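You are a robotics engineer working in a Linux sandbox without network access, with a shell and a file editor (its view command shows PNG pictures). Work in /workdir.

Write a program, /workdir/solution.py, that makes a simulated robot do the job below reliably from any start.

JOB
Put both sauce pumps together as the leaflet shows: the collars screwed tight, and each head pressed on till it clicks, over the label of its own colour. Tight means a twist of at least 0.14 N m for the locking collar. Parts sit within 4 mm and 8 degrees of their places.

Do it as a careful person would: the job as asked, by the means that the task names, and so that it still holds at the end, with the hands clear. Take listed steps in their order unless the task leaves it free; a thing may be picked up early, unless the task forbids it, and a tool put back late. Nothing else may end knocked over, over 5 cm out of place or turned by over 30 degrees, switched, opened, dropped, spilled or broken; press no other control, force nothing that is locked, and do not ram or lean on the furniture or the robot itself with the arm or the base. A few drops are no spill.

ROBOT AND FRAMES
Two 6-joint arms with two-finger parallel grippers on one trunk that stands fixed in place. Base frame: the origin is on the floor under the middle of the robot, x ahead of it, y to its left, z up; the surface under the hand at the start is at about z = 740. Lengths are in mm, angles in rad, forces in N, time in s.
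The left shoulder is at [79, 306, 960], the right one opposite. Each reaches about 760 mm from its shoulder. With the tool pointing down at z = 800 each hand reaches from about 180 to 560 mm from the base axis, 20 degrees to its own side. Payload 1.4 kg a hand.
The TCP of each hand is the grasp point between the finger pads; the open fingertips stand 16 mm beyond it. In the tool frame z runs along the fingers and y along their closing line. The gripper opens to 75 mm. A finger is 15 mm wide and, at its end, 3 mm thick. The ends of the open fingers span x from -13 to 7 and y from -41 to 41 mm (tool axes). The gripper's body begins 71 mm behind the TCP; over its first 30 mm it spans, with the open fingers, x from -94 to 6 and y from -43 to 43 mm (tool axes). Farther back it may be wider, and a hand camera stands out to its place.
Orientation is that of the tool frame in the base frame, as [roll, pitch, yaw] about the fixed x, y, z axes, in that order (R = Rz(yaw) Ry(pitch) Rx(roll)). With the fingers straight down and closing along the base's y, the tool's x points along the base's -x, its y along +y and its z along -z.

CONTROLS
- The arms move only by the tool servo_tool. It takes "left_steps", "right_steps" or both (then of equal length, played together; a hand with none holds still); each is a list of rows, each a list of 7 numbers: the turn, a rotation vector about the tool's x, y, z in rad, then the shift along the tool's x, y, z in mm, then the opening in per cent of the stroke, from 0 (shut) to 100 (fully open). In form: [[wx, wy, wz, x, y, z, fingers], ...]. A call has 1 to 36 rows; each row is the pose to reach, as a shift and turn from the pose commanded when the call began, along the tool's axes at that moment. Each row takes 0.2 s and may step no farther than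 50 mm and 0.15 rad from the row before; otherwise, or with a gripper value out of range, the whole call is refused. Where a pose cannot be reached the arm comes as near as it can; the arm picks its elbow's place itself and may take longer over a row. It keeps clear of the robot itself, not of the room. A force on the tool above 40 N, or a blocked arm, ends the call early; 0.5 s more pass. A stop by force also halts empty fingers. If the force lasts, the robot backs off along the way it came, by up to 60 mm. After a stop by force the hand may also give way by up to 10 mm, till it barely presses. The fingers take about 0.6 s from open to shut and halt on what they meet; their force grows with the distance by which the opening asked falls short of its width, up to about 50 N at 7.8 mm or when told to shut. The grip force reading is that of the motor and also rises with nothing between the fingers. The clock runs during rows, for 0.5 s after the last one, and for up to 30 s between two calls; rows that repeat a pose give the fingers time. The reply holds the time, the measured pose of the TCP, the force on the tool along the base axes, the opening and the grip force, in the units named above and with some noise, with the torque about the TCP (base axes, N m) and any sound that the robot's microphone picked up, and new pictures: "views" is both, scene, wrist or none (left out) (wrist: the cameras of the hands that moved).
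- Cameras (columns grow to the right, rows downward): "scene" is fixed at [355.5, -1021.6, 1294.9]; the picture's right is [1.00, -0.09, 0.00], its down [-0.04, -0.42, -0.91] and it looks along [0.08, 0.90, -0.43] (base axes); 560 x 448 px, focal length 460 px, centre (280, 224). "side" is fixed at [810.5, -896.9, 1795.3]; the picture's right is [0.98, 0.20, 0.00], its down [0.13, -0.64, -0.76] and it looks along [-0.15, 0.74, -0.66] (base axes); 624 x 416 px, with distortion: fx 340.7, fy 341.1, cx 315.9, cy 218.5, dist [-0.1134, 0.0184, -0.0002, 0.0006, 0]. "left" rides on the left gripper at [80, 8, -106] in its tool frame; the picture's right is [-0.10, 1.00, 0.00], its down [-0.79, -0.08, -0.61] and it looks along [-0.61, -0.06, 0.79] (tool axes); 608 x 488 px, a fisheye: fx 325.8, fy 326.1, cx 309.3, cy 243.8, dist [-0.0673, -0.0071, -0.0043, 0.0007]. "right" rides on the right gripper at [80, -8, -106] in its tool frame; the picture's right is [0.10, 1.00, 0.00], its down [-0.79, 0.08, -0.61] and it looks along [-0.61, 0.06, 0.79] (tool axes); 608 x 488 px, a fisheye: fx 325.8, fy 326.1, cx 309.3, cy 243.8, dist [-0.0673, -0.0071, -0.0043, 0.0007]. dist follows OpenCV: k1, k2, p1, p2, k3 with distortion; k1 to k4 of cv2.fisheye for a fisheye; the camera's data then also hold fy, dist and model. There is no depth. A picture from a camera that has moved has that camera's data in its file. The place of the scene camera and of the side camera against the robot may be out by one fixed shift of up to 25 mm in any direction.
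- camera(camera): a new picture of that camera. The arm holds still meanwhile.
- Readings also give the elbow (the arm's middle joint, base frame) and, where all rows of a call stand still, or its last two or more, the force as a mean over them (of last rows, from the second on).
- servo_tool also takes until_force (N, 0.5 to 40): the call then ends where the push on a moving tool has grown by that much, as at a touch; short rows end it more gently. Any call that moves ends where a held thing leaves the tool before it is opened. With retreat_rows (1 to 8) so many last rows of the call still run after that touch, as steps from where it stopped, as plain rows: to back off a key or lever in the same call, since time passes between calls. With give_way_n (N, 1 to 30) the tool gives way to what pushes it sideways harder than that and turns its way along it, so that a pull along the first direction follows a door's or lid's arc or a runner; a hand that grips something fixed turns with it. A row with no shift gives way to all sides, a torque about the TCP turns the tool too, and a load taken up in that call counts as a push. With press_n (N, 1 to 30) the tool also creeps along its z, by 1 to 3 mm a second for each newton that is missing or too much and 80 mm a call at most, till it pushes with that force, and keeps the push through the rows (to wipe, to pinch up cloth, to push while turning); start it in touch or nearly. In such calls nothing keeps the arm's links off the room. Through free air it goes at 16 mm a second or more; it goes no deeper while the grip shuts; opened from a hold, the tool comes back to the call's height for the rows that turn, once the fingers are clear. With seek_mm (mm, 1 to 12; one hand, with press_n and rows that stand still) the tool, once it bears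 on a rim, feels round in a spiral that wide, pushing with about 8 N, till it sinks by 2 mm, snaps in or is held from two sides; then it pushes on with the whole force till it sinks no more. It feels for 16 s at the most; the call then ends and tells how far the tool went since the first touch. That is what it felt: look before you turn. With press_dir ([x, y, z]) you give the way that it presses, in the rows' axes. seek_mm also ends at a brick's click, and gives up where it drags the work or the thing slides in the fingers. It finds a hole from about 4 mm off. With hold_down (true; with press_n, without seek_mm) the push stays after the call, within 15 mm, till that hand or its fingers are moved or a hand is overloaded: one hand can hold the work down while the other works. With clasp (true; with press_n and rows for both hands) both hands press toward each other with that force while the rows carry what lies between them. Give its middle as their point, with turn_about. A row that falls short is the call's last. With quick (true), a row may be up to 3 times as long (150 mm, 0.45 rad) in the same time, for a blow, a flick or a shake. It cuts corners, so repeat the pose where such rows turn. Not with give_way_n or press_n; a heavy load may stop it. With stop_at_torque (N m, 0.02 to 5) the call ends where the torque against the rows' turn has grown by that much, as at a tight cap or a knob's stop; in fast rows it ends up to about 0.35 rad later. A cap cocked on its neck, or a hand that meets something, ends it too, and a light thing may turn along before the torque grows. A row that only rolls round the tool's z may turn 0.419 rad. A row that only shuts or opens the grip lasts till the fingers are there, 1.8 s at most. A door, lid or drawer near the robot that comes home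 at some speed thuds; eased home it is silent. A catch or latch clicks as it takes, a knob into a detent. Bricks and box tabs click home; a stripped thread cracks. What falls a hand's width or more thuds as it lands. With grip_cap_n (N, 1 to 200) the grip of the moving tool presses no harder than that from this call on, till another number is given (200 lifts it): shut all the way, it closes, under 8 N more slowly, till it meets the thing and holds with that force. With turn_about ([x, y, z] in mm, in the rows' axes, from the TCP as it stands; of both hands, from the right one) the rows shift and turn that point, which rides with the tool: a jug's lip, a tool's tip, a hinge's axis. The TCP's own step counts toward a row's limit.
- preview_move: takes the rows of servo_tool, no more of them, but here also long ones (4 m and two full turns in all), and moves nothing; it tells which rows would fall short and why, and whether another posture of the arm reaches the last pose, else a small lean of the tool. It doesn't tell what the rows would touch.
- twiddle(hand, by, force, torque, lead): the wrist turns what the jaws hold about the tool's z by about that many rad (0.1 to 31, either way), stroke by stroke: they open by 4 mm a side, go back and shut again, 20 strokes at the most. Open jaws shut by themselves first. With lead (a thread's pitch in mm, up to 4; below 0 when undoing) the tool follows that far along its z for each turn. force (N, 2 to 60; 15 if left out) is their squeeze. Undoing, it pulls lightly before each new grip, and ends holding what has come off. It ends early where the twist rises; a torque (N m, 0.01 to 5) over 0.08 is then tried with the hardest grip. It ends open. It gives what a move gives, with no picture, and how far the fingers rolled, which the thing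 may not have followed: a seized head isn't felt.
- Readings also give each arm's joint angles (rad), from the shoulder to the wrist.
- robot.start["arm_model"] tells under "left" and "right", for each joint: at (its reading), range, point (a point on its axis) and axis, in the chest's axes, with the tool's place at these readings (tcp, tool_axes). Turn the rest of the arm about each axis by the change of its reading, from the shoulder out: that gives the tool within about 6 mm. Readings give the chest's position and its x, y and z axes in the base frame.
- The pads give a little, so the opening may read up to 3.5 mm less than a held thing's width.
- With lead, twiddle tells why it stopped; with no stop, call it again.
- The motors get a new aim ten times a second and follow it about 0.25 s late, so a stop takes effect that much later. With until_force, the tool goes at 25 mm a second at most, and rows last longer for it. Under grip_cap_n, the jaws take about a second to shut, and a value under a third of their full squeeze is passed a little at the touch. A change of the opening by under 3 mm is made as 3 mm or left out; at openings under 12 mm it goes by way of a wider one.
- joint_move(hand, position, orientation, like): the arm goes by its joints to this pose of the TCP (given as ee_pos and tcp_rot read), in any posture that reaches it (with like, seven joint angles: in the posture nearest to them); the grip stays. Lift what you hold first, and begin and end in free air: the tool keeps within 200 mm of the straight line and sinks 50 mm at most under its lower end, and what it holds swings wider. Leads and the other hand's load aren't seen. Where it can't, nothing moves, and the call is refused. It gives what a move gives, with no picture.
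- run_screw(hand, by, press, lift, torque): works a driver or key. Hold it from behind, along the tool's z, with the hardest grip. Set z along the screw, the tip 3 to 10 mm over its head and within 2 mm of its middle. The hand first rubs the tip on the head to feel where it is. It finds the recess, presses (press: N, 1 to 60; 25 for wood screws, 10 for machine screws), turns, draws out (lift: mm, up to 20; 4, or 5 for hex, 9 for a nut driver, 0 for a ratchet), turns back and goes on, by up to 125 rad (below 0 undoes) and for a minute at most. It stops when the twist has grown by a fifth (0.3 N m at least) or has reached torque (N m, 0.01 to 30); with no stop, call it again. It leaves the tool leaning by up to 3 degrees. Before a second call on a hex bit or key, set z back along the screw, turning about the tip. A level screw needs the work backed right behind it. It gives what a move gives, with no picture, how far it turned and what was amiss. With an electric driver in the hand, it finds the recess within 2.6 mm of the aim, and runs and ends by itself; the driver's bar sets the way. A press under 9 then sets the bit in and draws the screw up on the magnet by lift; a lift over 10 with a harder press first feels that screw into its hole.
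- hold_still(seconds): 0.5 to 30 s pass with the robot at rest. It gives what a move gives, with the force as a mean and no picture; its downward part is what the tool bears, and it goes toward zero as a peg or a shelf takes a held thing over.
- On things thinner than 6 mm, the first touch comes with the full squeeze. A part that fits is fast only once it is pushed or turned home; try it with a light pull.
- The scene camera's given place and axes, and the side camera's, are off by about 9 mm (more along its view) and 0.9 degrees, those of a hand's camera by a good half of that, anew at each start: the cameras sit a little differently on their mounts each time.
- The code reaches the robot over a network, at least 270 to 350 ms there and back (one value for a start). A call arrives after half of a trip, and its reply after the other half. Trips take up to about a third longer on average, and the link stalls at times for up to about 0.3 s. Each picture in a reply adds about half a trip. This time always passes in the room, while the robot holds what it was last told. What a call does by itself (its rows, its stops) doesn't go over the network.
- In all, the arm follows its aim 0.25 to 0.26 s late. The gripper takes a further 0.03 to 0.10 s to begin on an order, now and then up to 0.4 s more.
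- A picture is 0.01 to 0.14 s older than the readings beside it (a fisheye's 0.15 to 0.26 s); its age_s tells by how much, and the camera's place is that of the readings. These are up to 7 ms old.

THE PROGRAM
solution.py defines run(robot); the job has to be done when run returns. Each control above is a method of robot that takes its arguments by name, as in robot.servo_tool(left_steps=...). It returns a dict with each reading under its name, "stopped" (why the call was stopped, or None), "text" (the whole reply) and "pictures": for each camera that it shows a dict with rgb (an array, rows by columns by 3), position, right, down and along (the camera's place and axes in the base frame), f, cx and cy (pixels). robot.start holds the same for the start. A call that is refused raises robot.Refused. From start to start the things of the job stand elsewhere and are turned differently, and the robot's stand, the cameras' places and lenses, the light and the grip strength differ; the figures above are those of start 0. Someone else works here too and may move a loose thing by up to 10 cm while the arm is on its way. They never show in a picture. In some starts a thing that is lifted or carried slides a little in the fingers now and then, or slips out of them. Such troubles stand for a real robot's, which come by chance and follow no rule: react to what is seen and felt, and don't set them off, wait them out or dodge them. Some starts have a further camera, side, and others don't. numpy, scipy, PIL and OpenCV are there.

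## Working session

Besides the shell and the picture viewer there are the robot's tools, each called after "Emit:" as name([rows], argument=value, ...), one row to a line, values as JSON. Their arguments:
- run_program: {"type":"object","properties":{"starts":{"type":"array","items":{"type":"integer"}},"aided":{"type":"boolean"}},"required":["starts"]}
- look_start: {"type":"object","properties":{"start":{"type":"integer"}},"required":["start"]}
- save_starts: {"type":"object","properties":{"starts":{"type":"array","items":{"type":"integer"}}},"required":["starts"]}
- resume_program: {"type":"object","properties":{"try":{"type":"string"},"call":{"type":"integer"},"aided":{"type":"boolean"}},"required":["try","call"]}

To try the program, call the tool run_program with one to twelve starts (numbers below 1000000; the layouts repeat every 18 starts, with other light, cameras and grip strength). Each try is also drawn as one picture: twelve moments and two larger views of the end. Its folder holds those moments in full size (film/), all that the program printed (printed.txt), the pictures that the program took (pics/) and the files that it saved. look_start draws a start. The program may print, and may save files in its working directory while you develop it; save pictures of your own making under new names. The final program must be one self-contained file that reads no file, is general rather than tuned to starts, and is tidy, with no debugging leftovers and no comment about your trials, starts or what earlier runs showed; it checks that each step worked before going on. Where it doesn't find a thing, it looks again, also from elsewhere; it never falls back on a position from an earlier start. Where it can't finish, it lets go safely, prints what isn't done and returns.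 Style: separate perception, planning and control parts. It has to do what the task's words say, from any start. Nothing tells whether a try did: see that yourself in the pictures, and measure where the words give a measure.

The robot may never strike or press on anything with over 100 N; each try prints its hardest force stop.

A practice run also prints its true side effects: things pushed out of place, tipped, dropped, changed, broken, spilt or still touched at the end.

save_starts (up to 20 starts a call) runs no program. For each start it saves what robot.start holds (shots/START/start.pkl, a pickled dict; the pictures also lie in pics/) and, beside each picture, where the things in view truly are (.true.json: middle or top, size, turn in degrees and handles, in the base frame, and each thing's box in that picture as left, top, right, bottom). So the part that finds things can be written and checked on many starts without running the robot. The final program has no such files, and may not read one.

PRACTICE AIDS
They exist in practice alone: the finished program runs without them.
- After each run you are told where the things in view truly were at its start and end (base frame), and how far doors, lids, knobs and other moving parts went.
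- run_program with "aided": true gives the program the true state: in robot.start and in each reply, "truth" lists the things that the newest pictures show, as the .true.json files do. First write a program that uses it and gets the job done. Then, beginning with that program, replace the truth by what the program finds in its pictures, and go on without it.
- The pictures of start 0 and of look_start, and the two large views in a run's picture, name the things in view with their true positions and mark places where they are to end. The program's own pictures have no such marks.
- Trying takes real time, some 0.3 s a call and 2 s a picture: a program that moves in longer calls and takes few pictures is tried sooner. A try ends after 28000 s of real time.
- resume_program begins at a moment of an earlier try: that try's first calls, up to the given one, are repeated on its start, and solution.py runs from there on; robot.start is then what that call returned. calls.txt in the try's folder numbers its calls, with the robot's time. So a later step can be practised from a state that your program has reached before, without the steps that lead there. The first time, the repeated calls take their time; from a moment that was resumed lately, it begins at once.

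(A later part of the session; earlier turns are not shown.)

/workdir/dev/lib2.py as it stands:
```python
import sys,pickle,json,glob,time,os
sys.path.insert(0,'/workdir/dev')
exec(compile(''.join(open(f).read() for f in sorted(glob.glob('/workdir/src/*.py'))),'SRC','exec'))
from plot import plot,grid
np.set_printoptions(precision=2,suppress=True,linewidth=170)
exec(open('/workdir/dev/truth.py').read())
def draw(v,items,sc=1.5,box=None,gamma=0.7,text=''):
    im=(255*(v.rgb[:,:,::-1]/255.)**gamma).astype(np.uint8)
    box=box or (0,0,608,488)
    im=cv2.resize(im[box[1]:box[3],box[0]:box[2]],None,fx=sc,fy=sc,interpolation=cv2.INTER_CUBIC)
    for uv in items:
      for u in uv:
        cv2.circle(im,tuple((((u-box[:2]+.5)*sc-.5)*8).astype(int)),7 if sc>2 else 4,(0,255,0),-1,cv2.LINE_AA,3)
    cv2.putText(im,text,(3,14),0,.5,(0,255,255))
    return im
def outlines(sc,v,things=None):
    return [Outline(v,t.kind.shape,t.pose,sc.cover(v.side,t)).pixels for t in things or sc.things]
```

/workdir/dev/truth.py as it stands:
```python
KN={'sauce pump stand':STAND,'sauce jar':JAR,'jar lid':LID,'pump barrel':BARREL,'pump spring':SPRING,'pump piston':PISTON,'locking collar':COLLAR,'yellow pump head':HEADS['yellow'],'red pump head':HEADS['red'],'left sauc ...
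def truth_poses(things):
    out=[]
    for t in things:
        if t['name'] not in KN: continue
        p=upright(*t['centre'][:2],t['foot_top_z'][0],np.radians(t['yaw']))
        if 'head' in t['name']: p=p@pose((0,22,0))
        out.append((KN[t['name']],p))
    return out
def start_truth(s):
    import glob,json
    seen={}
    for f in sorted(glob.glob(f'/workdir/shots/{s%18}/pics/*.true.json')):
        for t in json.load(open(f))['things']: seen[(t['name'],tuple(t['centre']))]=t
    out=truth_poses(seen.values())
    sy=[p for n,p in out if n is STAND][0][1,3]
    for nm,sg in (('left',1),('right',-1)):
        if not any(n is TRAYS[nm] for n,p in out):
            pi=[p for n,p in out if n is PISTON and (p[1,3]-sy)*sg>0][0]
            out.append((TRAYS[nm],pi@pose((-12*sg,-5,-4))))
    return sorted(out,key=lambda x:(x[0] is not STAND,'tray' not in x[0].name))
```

```bash
cd /workdir; cat src/h_*.py src/i_*.py src/j_*.py
```

```text
# ======================================================================
# Planning: grips, and which arm takes a part where
# ======================================================================

# A way to hold a part: the fingertips' height over its foot, its width between the pads, the squeeze,
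# the sides to take it from, and what it costs to use this hold.
Hold = namedtuple("Hold", "height width force azimuths cost", defaults=[0])
ALL_ROUND = tuple(np.radians(range(0, 360, 15)))
ACROSS, ALONG = (np.pi / 2, -np.pi / 2), (0, np.pi)
BESIDE_SPOUT = tuple(side + np.radians(turn) for side in ACROSS for turn in range(-45, 46, 15))
HOLDS = {JAR: [Hold(80, 57.4, 18, ACROSS)], LID: [Hold(6, 57.6, 25, ACROSS), Hold(13, 48.5, 25, ALONG, 2)],
         BARREL: [Hold(91, 26, 30, ALL_ROUND)], SPRING: [Hold(44, 17.6, 15, ALL_ROUND)],
         PISTON: [Hold(56, 12.4, 25, ALL_ROUND)], COLLAR: [Hold(3, 37.6, 25, ALL_ROUND)],
         **{kind: [Hold(6, 29.6, 45, BESIDE_SPOUT)] for kind in HEADS.values()}}
PAD = np.array([-1.0, 0, 10])
PITCHES = np.radians([0, 10, 20, 30, 40, 50, -10, -20, -30, -40])
SPARE_OPENING = 22.0
RELEASE_OPENING = 12.0

# An arm's trip with a part: the grip is the tool's pose in the part's frame, the goal the part's pose at the end.
Leg = namedtuple("Leg", "arm hold grip goal cost")


def grip_of(hold, azimuth, pitch):
    turn = tool_turn(azimuth, pitch)
    lowest = ((FINGERTIP_CORNERS - PAD) @ turn[2]).min()
    return pose(EZ * (hold.height - lowest) - turn @ PAD, turn)


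def alike_poses(kind, place):
    """All poses in which an upright part looks the same."""
    count = kind.folds or len(ALL_ROUND)
    return np.array([place @ upright(0, 0, 0, 2 * np.pi * k / count) for k in range(count)])


class Stop:
    """Prices tool poses at which an arm takes or leaves a part, coming from so many mm above."""

    def __init__(self, scene, arm, part, rise, spare, ignored=()):
        self.arm, self.rise, self.spare = arm, rise, spare
        self.space = Space(scene, arm, (part, *ignored), with_other_arm=False)
        self.space.load = []
        self.known = {}

    def strain(self, tools):
        """Grows as the joints near their ends; infinite beyond."""
        raised = tools.copy()
        raised[..., 2, 3] += self.rise
        joints = self.arm.joints_for(tools)
        leeway = np.minimum(self.arm.kinematics.leeway(joints), self.arm.kinematics.leeway(self.arm.joints_for(raised)))
        return np.where(leeway > LEEWAY, 0.12 / np.maximum(leeway, LEEWAY) + 0.05 * joints[..., 5] ** 2, np.inf)

    def crowding(self, tool, hold):
        """Grows as the arm nears other things; infinite where it would touch them."""
        key = tool.round(3).tobytes()
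            opening = min(hold.width + self.spare, FULL_OPENING)
            gap = min(self.space.clearance(self.arm.joints_for(shifted(tool, EZ * up)), opening, 12)
                      for up in (0, min(self.rise, 30)))
            self.known[key] = ((12 - gap) / 5) ** 2 if gap > 1 else np.inf


def best_leg(kind, place, taking, goals, leaving):
    """The cheapest way for an arm to take a part from a place to one of some goals, or None."""
    holds, grips = zip(*((hold, grip_of(hold, azimuth, pitch)) for hold in HOLDS[kind]
                         for azimuth in hold.azimuths for pitch in PITCHES))
    grips = np.array(grips)
    starts, ends = place @ grips, goals @ grips[:, None]
    slants = np.arccos(np.clip(-starts[:, 2, 2], -1, 1)) ** 2 + np.arccos(np.clip(-grips[:, 2, 2], -1, 1)) ** 2
    costs = (2.5 * slants + taking.strain(starts) + [hold.cost for hold in holds])[:, None] + leaving.strain(ends)
    best = None
    for k, g in zip(*np.unravel_index(np.argsort(costs, axis=None), costs.shape)):
        if costs[k, g] >= (best.cost if best else np.inf):
            break
        cost = costs[k, g] + taking.crowding(starts[k], holds[k])
        cost += leaving.crowding(ends[k, g], holds[k]) if cost < np.inf else 0
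        if cost < (best.cost if best else np.inf):
            best = Leg(leaving.arm, holds[k], grips[k], goals[g], cost)
    return best


def free_spots(scene, part, count):
    """Clear, level places between and on the trays, the nearest to both arms first."""
    corners = np.vstack([tray_corners(tray) for tray in trays_of(scene)])[:, :2]
    edges = ConvexHull(corners).equations
    grid = np.array(list(itertools.product(*(np.arange(low, high, 25) for low, high in zip(corners.min(0), corners.max(0))))))
    grid = grid[(grid @ edges[:, :2].T + edges[:, 2]).max(1) < -45]
    reach = np.max([np.linalg.norm(grid - arm.kinematics.base[:2], axis=1) for arm in scene.arms.values()], axis=0)
    others = Space(scene, scene.arms["left"], (part,)).things
    room = drum(55, 0, 110)
    spots = []
    for x, y in grid[np.argsort(reach)]:
        spot = standing(scene, upright(x, y, 0))
        if all(np.linalg.norm((spot - other)[:2, 3]) > 40 for other in spots) and Bulk([(room, spot)]).gap(others, 1) > 0:
            spots.append(spot)
        if len(spots) == count:
            break
    return spots


def lift_for(kind):
    """How far an open hand starts above its grip on a part."""
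    return kind.height - HOLDS[kind][0].height + 12


def plan_leg(scene, part, seat, rise, ignored, arms=None):
    """The next leg on a part's way to its seat, and whether it ends there; if not, it ends at a spot to change grip."""
    kind, goals = part.kind, alike_poses(part.kind, seat)
    taking = {arm: Stop(scene, arm, part, lift_for(kind), SPARE_OPENING) for arm in scene.arms.values()}
    seating = {arm: Stop(scene, arm, part, rise, RELEASE_OPENING, ignored) for arm in arms or scene.arms.values()}

    def cheapest(legs):
        return min(filter(None, legs), key=lambda leg: leg.cost, default=None)

    direct = cheapest(best_leg(kind, part.pose, taking[arm], goals, seating[arm]) for arm in seating)
    best, least = direct, direct.cost if direct else np.inf
    if least > 7:
        turns = np.arange(0, 2 * np.pi / kind.folds, np.pi / 6) if kind.folds else [0]
        for spot, yaw in itertools.product(free_spots(scene, part, 6), turns):
            spot = spot @ upright(0, 0, 0, yaw)
            second = cheapest(best_leg(kind, spot, taking[arm], goals, seating[arm]) for arm in seating)
            if second and second.cost + 3 < least:
                first = cheapest(best_leg(kind, part.pose, stop, alike_poses(kind, spot), stop) for stop in taking.values())
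                if first and first.cost + second.cost + 2 < least:
                    best, least = first, first.cost + second.cost + 2
    if best is None:
        raise Snag(f"no grip takes the {kind.name} to its place")
    return best, best is direct


# ======================================================================
# Control: moving soft arms whose joints stick
# ======================================================================

# A moving joint trails its command by its friction, which grows with its load, and by what its weight pulls.
LAG = np.array([7.2, 7.8, 18.3, 19.5, 17.0, 14.3]) / 1000
LAG_BY_LOAD = np.array([0, 1.94, 0, 0, 8.0, 0]) / 1000
DROOP = np.array([0.3, -1.9, -23.6, 1.2, 0, 0.3]) / 1000
DROOP_BY_LOAD = np.array([0, -0.1, 4.0, -5.0, -3.0, 0]) / 1000
STIFFNESS = np.array([80.0, 80.0, 80.0, 12.0, 10.0, 10.0])
LANDING_SCATTER = 0.0018
SHOULDER = 1
EVEN_WEIGHTS = np.diag([1, 1, 1, 35, 35, 35])
JOINT_SETS = np.array(list(itertools.product((False, True), repeat=6)))


class Hand:
    """Drives one arm and its gripper. Rows count from the last command, so that is kept track of."""

    def __init__(self, robot, scene, side):
        self.robot, self.scene, self.side = robot, scene, side
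        self.arm = scene.arms[side]
        self.kinematics = self.arm.kinematics
        self.command = self.kinematics.first_joints.copy()
        self.command_known = True
        self.opening = FULL_OPENING
        self.learnt_lag = np.zeros((2, 6))
        self.wrench = np.zeros(6)
        self.partner = None

    @property
    def joints(self):
        return self.arm.stance.joints

    @property
    def load(self):
        return next((thing for thing in self.scene.things if thing.holder is self.arm), None)

    def lag(self, joints, ways):
        """How far the command must be ahead of joints that turn these ways (-1, 0 or 1)."""
        load = self.kinematics.gravity(joints)
        learnt = (self.learnt_lag[0] * (1 - ways) + self.learnt_lag[1] * (1 + ways)) / 2
        return DROOP + DROOP_BY_LOAD * load + ways * (LAG + LAG_BY_LOAD * np.abs(load)) + learnt

    def _learn_lag(self, ways):
        miss = np.clip(self.command - self.joints - self.lag(self.joints, ways), -0.012, 0.012)
        self.learnt_lag += 0.45 * miss * np.array([ways < 0, ways > 0])
        self.learnt_lag = np.clip(self.learnt_lag, -0.02, 0.02)

    def _take_reading(self, tool, opening):
        joints = self.kinematics.solve(tool)
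        if not np.isnan(joints).any():
            self.scene.take_stances({self.side: Stance(joints, np.clip((self.command - joints) / 0.01, -1, 1), opening)})

    def read(self, reply):
        """Takes the readings of both arms, for an arm at rest creeps on."""
        for hand in (self, self.partner):
            hand._take_reading(read_tool(reply, hand.side), reply[hand.side + "_grip_width"])
            hand.wrench = np.r_[reply[hand.side + "_ft_force"], reply[hand.side + "_moment"]]

    def play(self, commands, rest=1, **options):
        """Sends commanded postures as rows, and holds the last one for some more."""
        rows = [self.command]
        for command in commands:
            move = difference(self.kinematics.tool(command), self.kinematics.tool(rows[-1]))
            parts = int(np.ceil(max(np.linalg.norm(move[:3]) / 45, np.linalg.norm(move[3:]) / 0.135, 0.01)))
            rows.extend(np.linspace(rows[-1], command, parts + 1)[1:])
        rows = np.clip(rows[1:] + rows[-1:] * rest, *(self.kinematics.range + (0.005, -0.005)).T)
        for first in range(0, len(rows), 36):
            back = inverse(self.kinematics.tool(self.command))
            moves = [back @ self.kinematics.tool(row) for row in rows[first:first + 36]]
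            steps = [[*rotation_vector(move[:3, :3]), *move[:3, 3], self.opening / FULL_OPENING * 100] for move in moves]
            reply = self.robot.servo_tool(**{self.side + "_steps": np.array(steps).tolist()}, **options)
            self.command = rows[first:first + 36][-1]
            self.read(reply)
            if reply["stopped"] or "out of reach" in reply["text"]:
                self.command, self.command_known = self.joints + self.lag(self.joints, np.zeros(6)), False
                raise Snag(f"the {self.side} arm stopped: {reply['stopped'] or 'out of reach'}")
        return reply

    def follow(self, path, pace=1.0, free=True):
        """Moves through a dense path of postures; at pace 1 the tool goes some 170 mm a second."""
        path = np.array(path)
        tools = [self.kinematics.tool(joints) for joints in path]
        moves = np.array([difference(b, a) for a, b in zip(tools, tools[1:])])
        rows = np.maximum(np.linalg.norm(moves[:, :3], axis=1) / 34, np.abs(np.diff(path, axis=0)).max(1) / 0.1) / pace
        rows = np.r_[0, np.cumsum(rows + 1e-6)]
        times = np.linspace(0, 1, 3 + int(1.25 * rows[-1]))
        times = rows[-1] * (times - 0.1 * np.sin(2 * np.pi * times))
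        path = np.array([np.interp(times, rows, angles) for angles in path.T]).T
        ways, turned, commands = np.zeros(6), path[0], [self.command]
        for joints in path[1:]:
            moving = np.abs(joints - turned) > 0.002
            ways, turned = np.where(moving, np.sign(joints - turned), ways), np.where(moving, joints, turned)
            commands.append(np.where(ways != 0, joints + self.lag(joints, ways), commands[-1]))
        self.play(commands[1:], rest=2)
        if free:
            self._learn_lag(ways)

    def regain_command(self):
        """After a stop the command is not known; a move by the joints, in free air, sets it anew."""
        if not self.command_known:
            tool = self.kinematics.tool(self.joints)
            roll, pitch = np.arctan2(tool[2, 1], tool[2, 2]), -np.arcsin(tool[2, 0])
            reply = self.robot.joint_move(hand=self.side, position=tool[:3, 3].tolist(),
                                          orientation=[roll, pitch, np.arctan2(tool[1, 0], tool[0, 0])])
            self.command, self.command_known = self.joints.copy(), True
            self.read(reply)

    def travel(self, goal, pace=1.0):
        """Goes to a posture by a clear route."""
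        if np.abs(goal - self.joints).max() > 0.02:
            self.follow(Space(self.scene, self.arm).route(goal, self.arm.stance.opening if self.load else self.opening), pace)
        self.regain_command()

    def withdraw(self):
        if np.abs(parked(self.arm) - self.joints).max() > 0.08:
            self.travel(parked(self.arm))

    def slide(self, target, pace=0.4, free=True):
        """Moves the tool in a straight line to a true pose."""
        twist = difference(target, self.arm.tool)
        shares = np.linspace(0, 1, 2 + int(max(np.linalg.norm(twist[:3]) / 4, np.linalg.norm(twist[3:]) / 0.03)))
        path = self.arm.joints_for(np.array([nudged(self.arm.tool, twist * share) for share in shares]))
        path = path[:np.r_[self.kinematics.leeway(path[1:]) > -0.12, False].argmin() + 1]
        if len(path) < 2 or np.isnan(path).any():
            raise Snag(f"the {self.side} arm cannot reach there")
        self.follow(path - path[0] + self.joints, pace, free)

    def miss(self, target, point):
        """The twist about a point of the tool that would bring the tool to a pose."""
        return about(point - self.arm.tool[:3, 3]) @ difference(target, self.arm.tool)

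    def correct(self, target, point, weights, free=True):
        """One small move toward a pose, by those joints whose move promises to do more good than harm."""
        wanted = weights @ self.miss(target, point)
        rates = weights @ about(point) @ self.arm.joint_rates()
        options = []
        for chosen in JOINT_SETS:
            used = rates * chosen
            turns = np.linalg.solve(used.T @ used + np.eye(6), used.T @ wanted)
            options.append((((wanted - used @ turns) ** 2).sum() + ((LANDING_SCATTER * used) ** 2).sum(), turns * chosen))
        turns = min(options, key=lambda option: option[0])[1]
        ways = np.sign(turns)
        if not ways.any():
            return False
        drive = np.clip(self.lag(self.joints, ways) / 0.01, -1, 1)
        goal = self.joints + turns - self.arm.errors[PLAY] * (drive - self.arm.stance.drive)
        self.play([np.where(ways != 0, goal + self.lag(goal, ways), self.command)])
        if free:
            self._learn_lag(ways)
        return True

    def settle(self, target, point, within, weights=EVEN_WEIGHTS, tries=6):
        """Corrects till the weighted miss at a point of the tool (in its frame) is within so many mm."""
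        for _ in range(tries):
            place = apply(self.arm.tool, point)
            if np.linalg.norm(weights @ self.miss(target, place)) < within or not self.correct(target, place, weights):
                break

    def arc(self, point):
        """The twist about a point for each mm that the shoulder alone lifts it."""
        twist = about(point) @ self.arm.joint_rates()[:, SHOULDER]
        return twist / twist[2]

    def dip(self, point, depth):
        """Lowers a point by the shoulder alone: the other joints stay stuck, so the way is known exactly."""
        ways = np.eye(6)[SHOULDER] * np.sign(depth)
        goal = self.joints + ways * abs(depth / (about(point) @ self.arm.joint_rates())[2, SHOULDER])
        start = np.where(ways != 0, self.joints + self.lag(self.joints, ways), self.command)
        self.play(np.linspace(start, np.where(ways != 0, goal + self.lag(goal, ways), self.command), 4))

    def relax(self):
        """Takes the push out of the joints without moving them."""
        self.play([self.joints + self.lag(self.joints, np.zeros(6))], rest=0)

    def set_opening(self, opening, **options):
        self.opening = min(opening, FULL_OPENING)
        return self.play([self.command], rest=4, **options)

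    def picture(self):
        reply = self.robot.camera(camera=self.side)
        view = View(reply["pictures"][self.side], self.side, None)
        self._take_reading(view.camera @ inverse(self.arm.mount), self.arm.stance.opening)
        view.stances = self.scene.stances()
        self.scene.aim(view)
        return view


# ======================================================================
# Control: looking
# ======================================================================

PARTS = {HEADS["yellow"]: 1, HEADS["red"]: 1, JAR: 2, LID: 2, BARREL: 2, COLLAR: 2, PISTON: 2, SPRING: 2}
SURE_FIT = 0.44
FRESH = spread(2.0, 0.3, 0.004, 0.04)


class Eyes:
    """Takes the hand cameras to where they are needed and keeps the scene up to date."""

    def __init__(self, scene, hands):
        self.scene, self.hands = scene, hands
        self.stand = None

    def look(self, hand, *focus):
        """Learns from a new picture, the things in focus last; gives the view and the fits."""
        view = hand.picture()
        eye = view.camera[:3, 3]
        near = [thing for thing in self.scene.things if thing not in focus and not thing.holder
                and np.linalg.norm(thing.middle - eye) < (550 if thing is self.stand else 420)]
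        return view, self.scene.study(view, near + list(focus))

    def survey(self):
        """Finds the stand, the trays, the cloth and all parts."""
        views = []
        for hand in self.hands.values():
            hand.travel(parked(hand.arm))
        for hand in self.hands.values():
            for joints in survey_postures(hand.arm):
                hand.travel(joints)
                views.append(hand.picture())
            hand.travel(parked(hand.arm))
        self.stand = learn_layout(self.scene, views)
        if self.stand is None or len(trays_of(self.scene)) < 2:
            raise Snag("the stand and the two trays were not all found")
        self.scene.clutter = FloorPlan(views).cloth()
        spots = np.vstack([apply(tray.pose, [(x, y, 70) for x in (-110, 0, 110) for y in (-120, 0, 120)])
                           for tray in trays_of(self.scene)])
        for enough in (1.0, 2.0, 3.0):
            self.fill_in(views, spots, enough, 5)
            plan = FloorPlan(views)
            for kind, count in PARTS.items():
                missing = count - sum(thing.kind is kind for thing in self.scene.things)
                for place, quality in find_parts(self.scene, plan, kind, missing)[:missing] if missing else ():
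                    if quality > SURE_FIT:
                        self.scene.add(kind, place, FRESH)
            if len(self.scene.things) == 3 + sum(PARTS.values()):
                break
        review(self.scene, views)

    def fill_in(self, views, points, enough, most):
        """Adds views of the points that the views so far show worst, till all are shown well enough."""
        points = np.array(points)
        for _ in range(most):
            shown = sight_of(views, points)
            if not len(points) or shown.min() >= enough:
                break
            point, points = points[shown.argmin()], np.delete(points, shown.argmin(), 0)
            earlier = unit(np.array([view.camera[:3, 3] - point for view in views] + [-EZ]))
            hand = min((hand for hand in self.hands.values() if not hand.load),
                       key=lambda hand: np.linalg.norm(hand.kinematics.base - point))
            space = Space(self.scene, hand.arm, floor=TABLE + 135)
            for joints in space.lookouts(point, hand.opening, lambda offsets: worth_of_sight(1.3 * offsets)
                                         * (1.3 - (unit(offsets) @ earlier.T).max(1)), 1, nearest=200):
                hand.travel(joints)
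                views.append(self.look(hand)[0])

    def watch(self, worker, point, subjects, reserved):
        """Brings the other hand's camera to where it sees a point from the side of the working hand's."""
        hand = worker.partner
        own = unit(((worker.arm.tool @ worker.arm.eye)[:3, 3] - point) * (1, 1, 0))

        def worth(offsets):
            level, distance = unit(offsets * (1, 1, 0)), np.linalg.norm(offsets, axis=1)
            return (1.3 - (level @ own) ** 2) / distance * np.exp(-((offsets[:, 2] / distance - 0.4) / 0.55) ** 2)

        cover = worker.arm.bulk() + reserved + Bulk(piece for thing in self.scene.things if thing not in subjects
                                                    for piece in thing.bulk().pieces)
        for joints in Space(self.scene, hand.arm, reserved=reserved).lookouts(point, hand.opening, worth, 4, cover):
            try:
                hand.travel(joints)
                return hand
            except NoRoute:
                continue
        return None
```

```bash
cd /workdir; cat src/k_*.py src/l_*.py dev/x_harness.py dev/x_a.py dev/x_cal.py dev/vw.py
```

```text
# ======================================================================
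# Control: taking parts and putting them in
# ======================================================================

class Seat:
    """Where a part goes: down through the mouth of its support, a point in that one's frame, by a depth."""

    def __init__(self, support, mouth, depth, stack):
        self.support, self.mouth, self.depth, self.stack = support, np.array(mouth, float), depth, stack
        self.turn = 0.0

    def at(self, height):
        """The part's pose with its foot so far above the mouth."""
        return upright(*(apply(self.support.pose, self.mouth) + EZ * height), yaw_of(self.support.pose) + self.turn)

    def offset(self, part):
        """Where the part's foot is from the mouth."""
        return part.pose[:3, 3] - self.at(0)[:3, 3]


class Fitter:
    """Picks parts up and sets them into their seats, by eye."""

    def __init__(self, scene, hands, eyes):
        self.scene, self.hands, self.eyes = scene, hands, eyes

    def pick_up(self, part, leg):
        hand, lift = self.hands[leg.arm.side], lift_for(part.kind)

        def target(height):
            return shifted(part.pose @ leg.grip, EZ * height)

        hand.opening = min(leg.hold.width + SPARE_OPENING, FULL_OPENING)
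        hand.partner.withdraw()
        above = hand.arm.joints_for(target(lift))
        hand.travel(Space(self.scene, hand.arm).raised(above, max(TABLE + 150 - target(lift)[2, 3], 30)))
        self.eyes.look(hand, part)
        hand.travel(hand.arm.joints_for(target(lift)))
        self.eyes.look(hand, part)
        hand.settle(target(lift), PAD, 2.0, np.diag([1, 1, 0.3, 35, 35, 35]))
        hand.slide(target(0))
        self.eyes.look(hand, part)
        hand.settle(target(0), PAD, 1.3)
        self.grip(hand, part, leg.hold)
        hand.slide(shifted(hand.arm.tool, EZ * 25))
        self.scene.loosen(part, spread(0.5, 0.5, 0.01, 0.01))
        self.eyes.look(hand, part)

    def grip(self, hand, part, hold):
        """Shuts the fingers on a part, which the pads then centre and square."""
        hand.set_opening(0, grip_cap_n=hold.force)
        if not -5 < hand.arm.stance.opening - hold.width < 2.5:
            raise Snag(f"the fingers did not close on the {part.kind.name}")
        self.scene.hand_over(part, hand.arm)
        lever = part.place[:3, 3] - PAD
        give = about(lever) @ np.diag([0.5, 2.0, 0.5, 0.05, 0.02, 0.05])
        self.scene.loosen(part, give @ give.T)
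        centre = part.place[:3, :3] @ (EZ * (hold.height + 5))
        self.scene.insist(part, np.r_[EY, np.cross(centre, EY)], -(part.place[:3, 3] + centre)[1], 0.3)
        for axis in part.place[:3, :3].T:
            if abs(axis[1]) < 0.3 and (len(hold.azimuths) == 2 or axis @ part.place[:3, 2] > 0.9):
                self.scene.insist(part, np.r_[0, 0, 0, np.cross(axis, EY)], -axis[1], 0.012)

    def measure(self, hand, watcher, part, seat, play=0.3):
        """Looks at the part and its seat with both cameras."""
        for thing in (part, *seat.stack):
            self.scene.loosen(thing, spread(play, play / 2, play / 100, play / 100))
        for eye in filter(None, (watcher, hand)):
            self.eyes.look(eye, seat.support, part)

    def line_up(self, hand, part, seat, height, within):
        hand.settle(seat.at(height) @ inverse(part.place), part.place[:3, 3], within, np.diag([1, 1, 0.35, 35, 35, 35]))

    def take_aim(self, hand, part, seat, height, within):
        """Puts the part on the shoulder's arc through the mouth, about so high over it."""
        arc = hand.arc(part.pose[:3, 3])
        weights = np.diag([1, 1, 0.2, 14, 14, 14 * part.kind.folds and 80 / part.kind.folds]) @ (np.eye(6) - np.outer(arc * (1, 1, 0, 1, 1, 1), np.eye(6)[2]))
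        hand.settle(nudged(seat.at(0), arc * height) @ inverse(part.place), part.place[:3, 3], within, weights, 10)

    def lower(self, hand, part, seat, height, pace=0.25):
        hand.slide(seat.at(height) @ inverse(part.place), pace, free=height > 0)

    def dip(self, hand, part, seat, depth):
        hand.dip(part.pose[:3, 3], depth)

    def bring(self, hand, part, seat):
        """Carries a part to just above its seat; gives the hand that watches it there, if any can."""
        hand.travel(hand.arm.joints_for(seat.at(16) @ inverse(part.place)))
        seated = seat.at(-seat.depth) @ inverse(part.place)
        reserved = hand.arm.hand_bulk(seated, hand.arm.stance.opening) + hand.arm.links_at(hand.arm.joints_for(seated))
        watcher = self.eyes.watch(hand, seat.at(5)[:3, 3], (part, seat.support, *seat.stack), reserved)
        self.measure(hand, watcher, part, seat, 1.0)
        return watcher

    def enter(self, hand, watcher, part, seat):
        """Gets the part's foot into the mouth."""
        self.lower(hand, part, seat, 7)
        for _ in range(5):
            self.take_aim(hand, part, seat, 4, 1.0)
            self.measure(hand, watcher, part, seat)
            self.take_aim(hand, part, seat, 3.5, 0.45)
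            self.dip(hand, part, seat, seat.offset(part)[2] + 5.5)
            self.measure(hand, watcher, part, seat, 0.6)
            if seat.offset(part)[2] < -3:
                return
            self.dip(hand, part, seat, -4)
        raise Snag(f"the {part.kind.name} does not go in")

    def let_go(self, hand, part, hold):
        hand.relax()
        self.scene.hand_over(part, None)
        hand.set_opening(hold.width + RELEASE_OPENING)
        hand.slide(shifted(hand.arm.tool, EZ * lift_for(part.kind)))
        self.scene.loosen(part, spread(1.0, 1.5, 0.015, 0.02))

    def install(self, part, seat):
        leg, _ = plan_leg(self.scene, part, seat.at(-seat.depth), seat.depth + 16, seat.stack)
        hand = self.hands[leg.arm.side]
        seat.turn += yaw_of(leg.goal) - yaw_of(seat.at(0))
        self.pick_up(part, leg)
        watcher = self.bring(hand, part, seat)
        self.enter(hand, watcher, part, seat)
        if seat.depth > 12:
            self.lower(hand, part, seat, -seat.depth + 9)
            self.measure(hand, watcher, part, seat)
            self.line_up(hand, part, seat, -seat.depth + 8, 1.5)
            self.lower(hand, part, seat, -seat.depth - 2 * (part.kind is not SPRING))
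            self.measure(hand, watcher, part, seat, 0.6)
        self.let_go(hand, part, leg.hold)
        if part.kind is SPRING:
            self.scene.put(part, seat.at(-107), spread(0.5, 0.5, 0.001, 0.001))
        self.measure(hand, watcher, part, seat, 0.6)
        if watcher:
            watcher.withdraw()


# ======================================================================
# The job
# ======================================================================

class Job:
    def __init__(self, robot):
        self.scene = Scene(robot.start)
        self.hands = {side: Hand(robot, self.scene, side) for side in SIDES}
        self.hands["left"].partner, self.hands["right"].partner = self.hands["right"], self.hands["left"]
        self.eyes = Eyes(self.scene, self.hands)
        self.fitter = Fitter(self.scene, self.hands, self.eyes)
        self.stacks = {colour: [] for colour in BAY_X}

    def seat_for(self, kind, colour):
        stack = self.stacks[colour]
        if kind is JAR:
            return Seat(self.eyes.stand, (BAY_X[colour], 0, 50), 43.5, [])
        index, mouth, depth = {LID: (0, 105, 5.8), BARREL: (1, 13.3, 80.4), SPRING: (2, 110, 40), PISTON: (2, 110, 47),
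                               COLLAR: (4, 88, 41)}.get(kind, (4, 88, 11))
        return Seat(stack[index], (0, 0, mouth), depth, list(stack))

    def part_for(self, kind, colour):
        """Of the loose parts of a kind, the one on this bay's side."""
        fitted = [part for stack in self.stacks.values() for part in stack]
        loose = [thing for thing in self.scene.things if thing.kind is kind and thing not in fitted]
        if not loose:
            raise Snag(f"no {kind.name} was found")
        sideways = self.eyes.stand.pose[1, 0] * BAY_X[colour]
        return max(loose, key=lambda part: part.pose[1, 3] * sideways)

    def step(self, kind, colour):
        part = self.part_for(kind, colour)
        self.fitter.install(part, self.seat_for(kind, colour))
        self.stacks[colour].append(part)

# ---------------- dev harness ----------------
import pickle, io, os, time, traceback, glob
np.set_printoptions(precision=2,suppress=True,linewidth=200)
ALLK={k.name:k for k in (STAND,*TRAYS.values(),JAR,LID,BARREL,SPRING,PISTON,COLLAR,*HEADS.values())}
class Proxy:
    def __init__(s,robot,n=0): s.robot=robot;s.n=n;s.start=robot.start;s.Refused=robot.Refused;s.last=None;s.truth={}
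    def __getattr__(s,name):
        f=getattr(s.robot,name)
        def g(**k):
            try: r=f(**k)
            except s.Refused as e:
                log('REFUSED',name,e);raise
            s.n+=1;s.last=r if 'time' in r else s.last
            extra=[l for l in r['text'].split('\n') if not l.startswith(('time','left_','right_','chest','camera','picture'))and l.strip() and 'joints allow' not in l]
            if name!='camera' and (r['stopped'] or extra): log('   !',name,r['stopped'],extra)
            if 'truth' in r and name=='camera': s.truth=r['truth']
            return r
        return g
PX=[None];LOGF=[None]
def log(*a):
    if LOGF[0] is None: LOGF[0]=open('log.txt','w')
    print('%4d'%(PX[0].n if PX[0] else 0),*[round(x,2) if isinstance(x,float) else x for x in a],file=LOGF[0],flush=True)
class Pk(pickle.Pickler):
    def persistent_id(s,o):
        if isinstance(o,Proxy): return ('robot',0)
        if isinstance(o,Kind): return ('kind',o.name)
        if isinstance(o,type) and globals().get(o.__name__) is o and o.__module__==Scene.__module__: return ('cls',o.__name__)
class Upk(pickle.Unpickler):
    def persistent_load(s,p): return PX[0] if p[0]=='robot' else ALLK[p[1]] if p[0]=='kind' else globals()[p[1]]
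def checkpoint(job,tag):
    for a in job.scene.arms.values(): a.lens.channels=None
    with open(f'ck_{PX[0].n}.pkl','wb') as f: Pk(f).dump(job)
    log('CHECKPOINT',tag,'t',PX[0].last and PX[0].last.get('time'))
def restore(path):
    PX[0].n=int(path.split('_')[-1][:-4]);job=Upk(open(path,'rb')).load()
    job.hands["left"].partner, job.hands["right"].partner = job.hands["right"], job.hands["left"]
    return job
def wrapm(cls,name,after=None,before=None):
    f=getattr(cls,name)
    def g(self,*a,**k):
        if before: before(self,*a,**k)
        r=f(self,*a,**k)
        if after: after(self,r,*a,**k)
        return r
    setattr(cls,name,g)
LOOKS=[]
def after_look(self,r,hand,*focus):
    v,F=r
    log('  look',hand.side[0],' '.join('%s%s:%.2f/%d'%('*' if t in focus else '',t.kind.name.replace(' ','')[:7],f.quality,f.extent) for t,f in F.items() if t in focus or f.extent>25 and f.quality<.5))
    LOOKS.append(dict(n=PX[0].n,side=v.side,camera=v.camera,lens=(v.focal,v.centre,v.distortion),things=[(t.kind.name,t.pose,t in focus,t.lost,t.holder and t.holder.side) for t in self.scene.things],
        tools={s:(a.tool,a.stance.opening) for s,a in self.scene.arms.items()}))
wrapm(Eyes,'look',after_look)
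def rel(part,seat):
    d=difference(part.pose,seat.at(0));return 'off %s rot %s'%(d[:3].round(1),np.degrees(d[3:]).round(1))
def fz(hand): return 'F %s M %s'%(hand.wrench[:3].round(1),hand.wrench[3:].round(2))
wrapm(Fitter,'measure',lambda s,r,hand,w,part,seat,*a,**k:log(' measured',rel(part,seat),'sd',np.sqrt(np.diag(s.scene.doubt_between(part,seat.support,part.pose[:3,3]))).round(2),'supp z %.1f tilt %.1f'%(seat.support.pose[2,3],np.degrees(tilt_of(seat.support.pose)))))
wrapm(Fitter,'line_up',lambda s,r,hand,part,seat,h,*a,**k:log(' lined',h,rel(part,seat),fz(hand)))
wrapm(Fitter,'take_aim',lambda s,r,hand,part,seat,h,*a,**k:log(' aimed',rel(part,seat),'at mouth',(seat.offset(part)-hand.arc(part.pose[:3,3])[:3]*seat.offset(part)[2])[:2]))
wrapm(Fitter,'dip',lambda s,r,hand,part,seat,h,*a,**k:log(' dipped',h,rel(part,seat),'at mouth',(seat.offset(part)-hand.arc(part.pose[:3,3])[:3]*seat.offset(part)[2])[:2],fz(hand)))
wrapm(Fitter,'lower',lambda s,r,hand,part,seat,h,*a,**k:log(' lowered',h,rel(part,seat),fz(hand)))
wrapm(Fitter,'grip',lambda s,r,hand,part,hold:log(' gripped',hand.arm.stance.opening,PX[0].last[hand.side+'_grasp_force'],'place',part.place[:3,3].round(1),fz(hand)))
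wrapm(Fitter,'pick_up',before=lambda s,part,leg:log('PICK',part.kind.name,leg.arm.side,'at',part.pose[:3,3].round(),'pitch %.0f cost %.1f h %.0f'%(-np.degrees(np.arcsin(leg.grip[2,0])),leg.cost,leg.hold.height)))
def start_harness(robot,ck=None):
    PX[0]=Proxy(robot)
    return restore(ck) if ck else Job(PX[0])
def end_harness():
    pickle.dump(LOOKS,open('looks.pkl','wb'))
def run(robot):
    job=start_harness(robot,'/workdir/runs/013_start0/ck_95.pkl')
    try:
        for kind in (LID,BARREL,SPRING,PISTON):
            for c in ('yellow','red'):
                job.step(kind,c);checkpoint(job,kind.name+c)
    except Exception:
        log(traceback.format_exc())
    end_harness()
def run(robot):
    job=start_harness(robot,'/workdir/runs/013_start0/ck_95.pkl');sc=job.scene
    try:
        for side,sg in (('left',1),('right',-1)):
            hand=job.hands[side];hand.partner.withdraw();hand.travel(parked(hand.arm));hand.set_opening(75)
            for t in sc.things:
                if t.kind in TRAYS.values() or t.kind is STAND or (t.pose[1,3]*sg<0 and t.kind is not JAR): continue
                if t.kind is JAR and (t.pose[0,3]<360)!=(side=='left'): continue
                pt=apply(t.pose,EZ*t.kind.height*(.75 if t.kind.height>50 else .5))
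                cover=Bulk(pc for o in sc.things if o is not t and o.kind not in TRAYS.values() for pc in o.bulk().pieces)+sc.clutter
                used=[]
                for el in (0.15,0.3,0.55,0.25,0.9):
                    def worth(o):
                        d=np.linalg.norm(o,axis=1);w=np.exp(-((o[:,2]/d-el)/.3)**2)/d**1.5
                        for u in used: w=w*(1-np.exp(-((1-unit(o)@u)/.12)))
                        return w
                    for q in Space(sc,hand.arm).lookouts(pt,75,worth,3,cover,95):
                        try: hand.travel(q)
                        except NoRoute: continue
                        v,F=job.eyes.look(hand,t);o=v.camera[:3,3]-pt;used.append(unit(o));log('dist',np.linalg.norm(o),'el',unit(o)[2])
                        LOOKS[-1]['stances']={k:tuple(x) for k,x in v.stances.items()}
                        break
    except Exception:
        log(traceback.format_exc())
    end_harness()
# usage: vw.py run n1,n2,.. [half-size] [scale] [overlay 0/1] [cols]
exec(open('/workdir/dev/lib2.py').read())
ALLK={k.name:k for k in (STAND,*TRAYS.values(),JAR,LID,BARREL,SPRING,PISTON,COLLAR,*HEADS.values())}
def load_looks(run):
    d=glob.glob(f'/workdir/runs/{run}*')[0];L=pickle.load(open(d+'/looks.pkl','rb'))
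    pics=sorted(glob.glob(d+'/pics/*.png'),key=lambda f:int(os.path.basename(f).split('_')[0]))
    if 'k' in L[0]:
        for l in L: l['file']=pics[l['k']]
    else:
        for l,p in zip(L,pics[-len(L):]): l['file']=p
    return {l['n']:l for l in L}
def view_of(l):
    f,c,dist=l['lens']
    v=View(dict(rgb=cv2.imread(l['file'])[:,:,::-1],f=f[0],fy=f[1],cx=c[0],cy=c[1],dist=dist,position=l['camera'][:3,3],right=l['camera'][:3,0],down=l['camera'][:3,1],along=l['camera'][:3,2]),l['side'],None)
    return v
def cover_of(l,but):
    return Bulk([pc for i,(n,p,fo,lost,h) in enumerate(l['things']) if i!=but and not lost for pc in ALLK[n].shape.bulk(p).pieces]+[pc for t,o in l['tools'].values() for pc in gripper_bulk(t,o).pieces])
def show(l,half=90,sc=2.5,overlay=1):
    v=view_of(l);fo=[(n,p) for n,p,f,_,h in l['things'] if f]
    held=[(n,p) for n,p,f,_,h in l['things'] if h]
    items=[Outline(v,ALLK[n].shape,p,cover_of(l,i)).pixels for i,(n,p,f,lost,h) in enumerate(l['things']) if not lost] if overlay else []
    box=None
    if half and fo:
        n,p=(held or fo)[-1];u=v.project(apply(p,EZ*(8 if held else ALLK[n].height*float(os.environ.get("ZF",.6)))));u=np.clip(u,(half,half*.8),(608-half,488-half*.8)).astype(int)
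        box=(u[0]-half,u[1]-int(half*.8),u[0]+half,u[1]+int(half*.8))
    return draw(v,items,sc,box,0.7,'%d %s'%(l['n'],l['side']))
if __name__=='__main__':
    a=sys.argv;L=load_looks(a[1]);half=int(a[3]) if len(a)>3 else 90;sc=float(a[4]) if len(a)>4 else 2.5
    ov=[int(c) for c in a[5]] if len(a)>5 else [1]
    cv2.imwrite('/workdir/v/a.jpg',grid([show(L[int(n)],half,sc,o) for n in a[2].split(',') for o in ov],int(a[6]) if len(a)>6 else 2),[1,88])
```

```bash
cd /workdir; export OMP_NUM_THREADS=1 OPENBLAS_NUM_THREADS=1; cat dev/lib2.py; python dev/vw.py 015 150,152,154,161,224,231 60 4 01 4; cp v/a.jpg v/collar.jpg; python dev/vw.py 015 164,167,173,234,241,243 110 2.2 01 4; cp v/a.jpg v/piston.jpg
```

```text
import sys,pickle,json,glob,time,os
sys.path.insert(0,'/workdir/dev')
exec(compile(''.join(open(f).read() for f in sorted(glob.glob('/workdir/src/*.py'))),'SRC','exec'))
from plot import plot,grid
np.set_printoptions(precision=2,suppress=True,linewidth=170)
exec(open('/workdir/dev/truth.py').read())
def draw(v,items,sc=1.5,box=None,gamma=0.7,text=''):
    im=(255*(v.rgb[:,:,::-1]/255.)**gamma).astype(np.uint8)
    box=box or (0,0,608,488)
    im=cv2.resize(im[box[1]:box[3],box[0]:box[2]],None,fx=sc,fy=sc,interpolation=cv2.INTER_CUBIC)
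    for uv in items:
      for u in uv:
        cv2.circle(im,tuple((((u-box[:2]+.5)*sc-.5)*8).astype(int)),7 if sc>2 else 4,(0,255,0),-1,cv2.LINE_AA,3)
    cv2.putText(im,text,(3,14),0,.5,(0,255,255))
    return im
def outlines(sc,v,things=None):
    return [Outline(v,t.kind.shape,t.pose,sc.cover(v.side,t)).pixels for t in things or sc.things]
```

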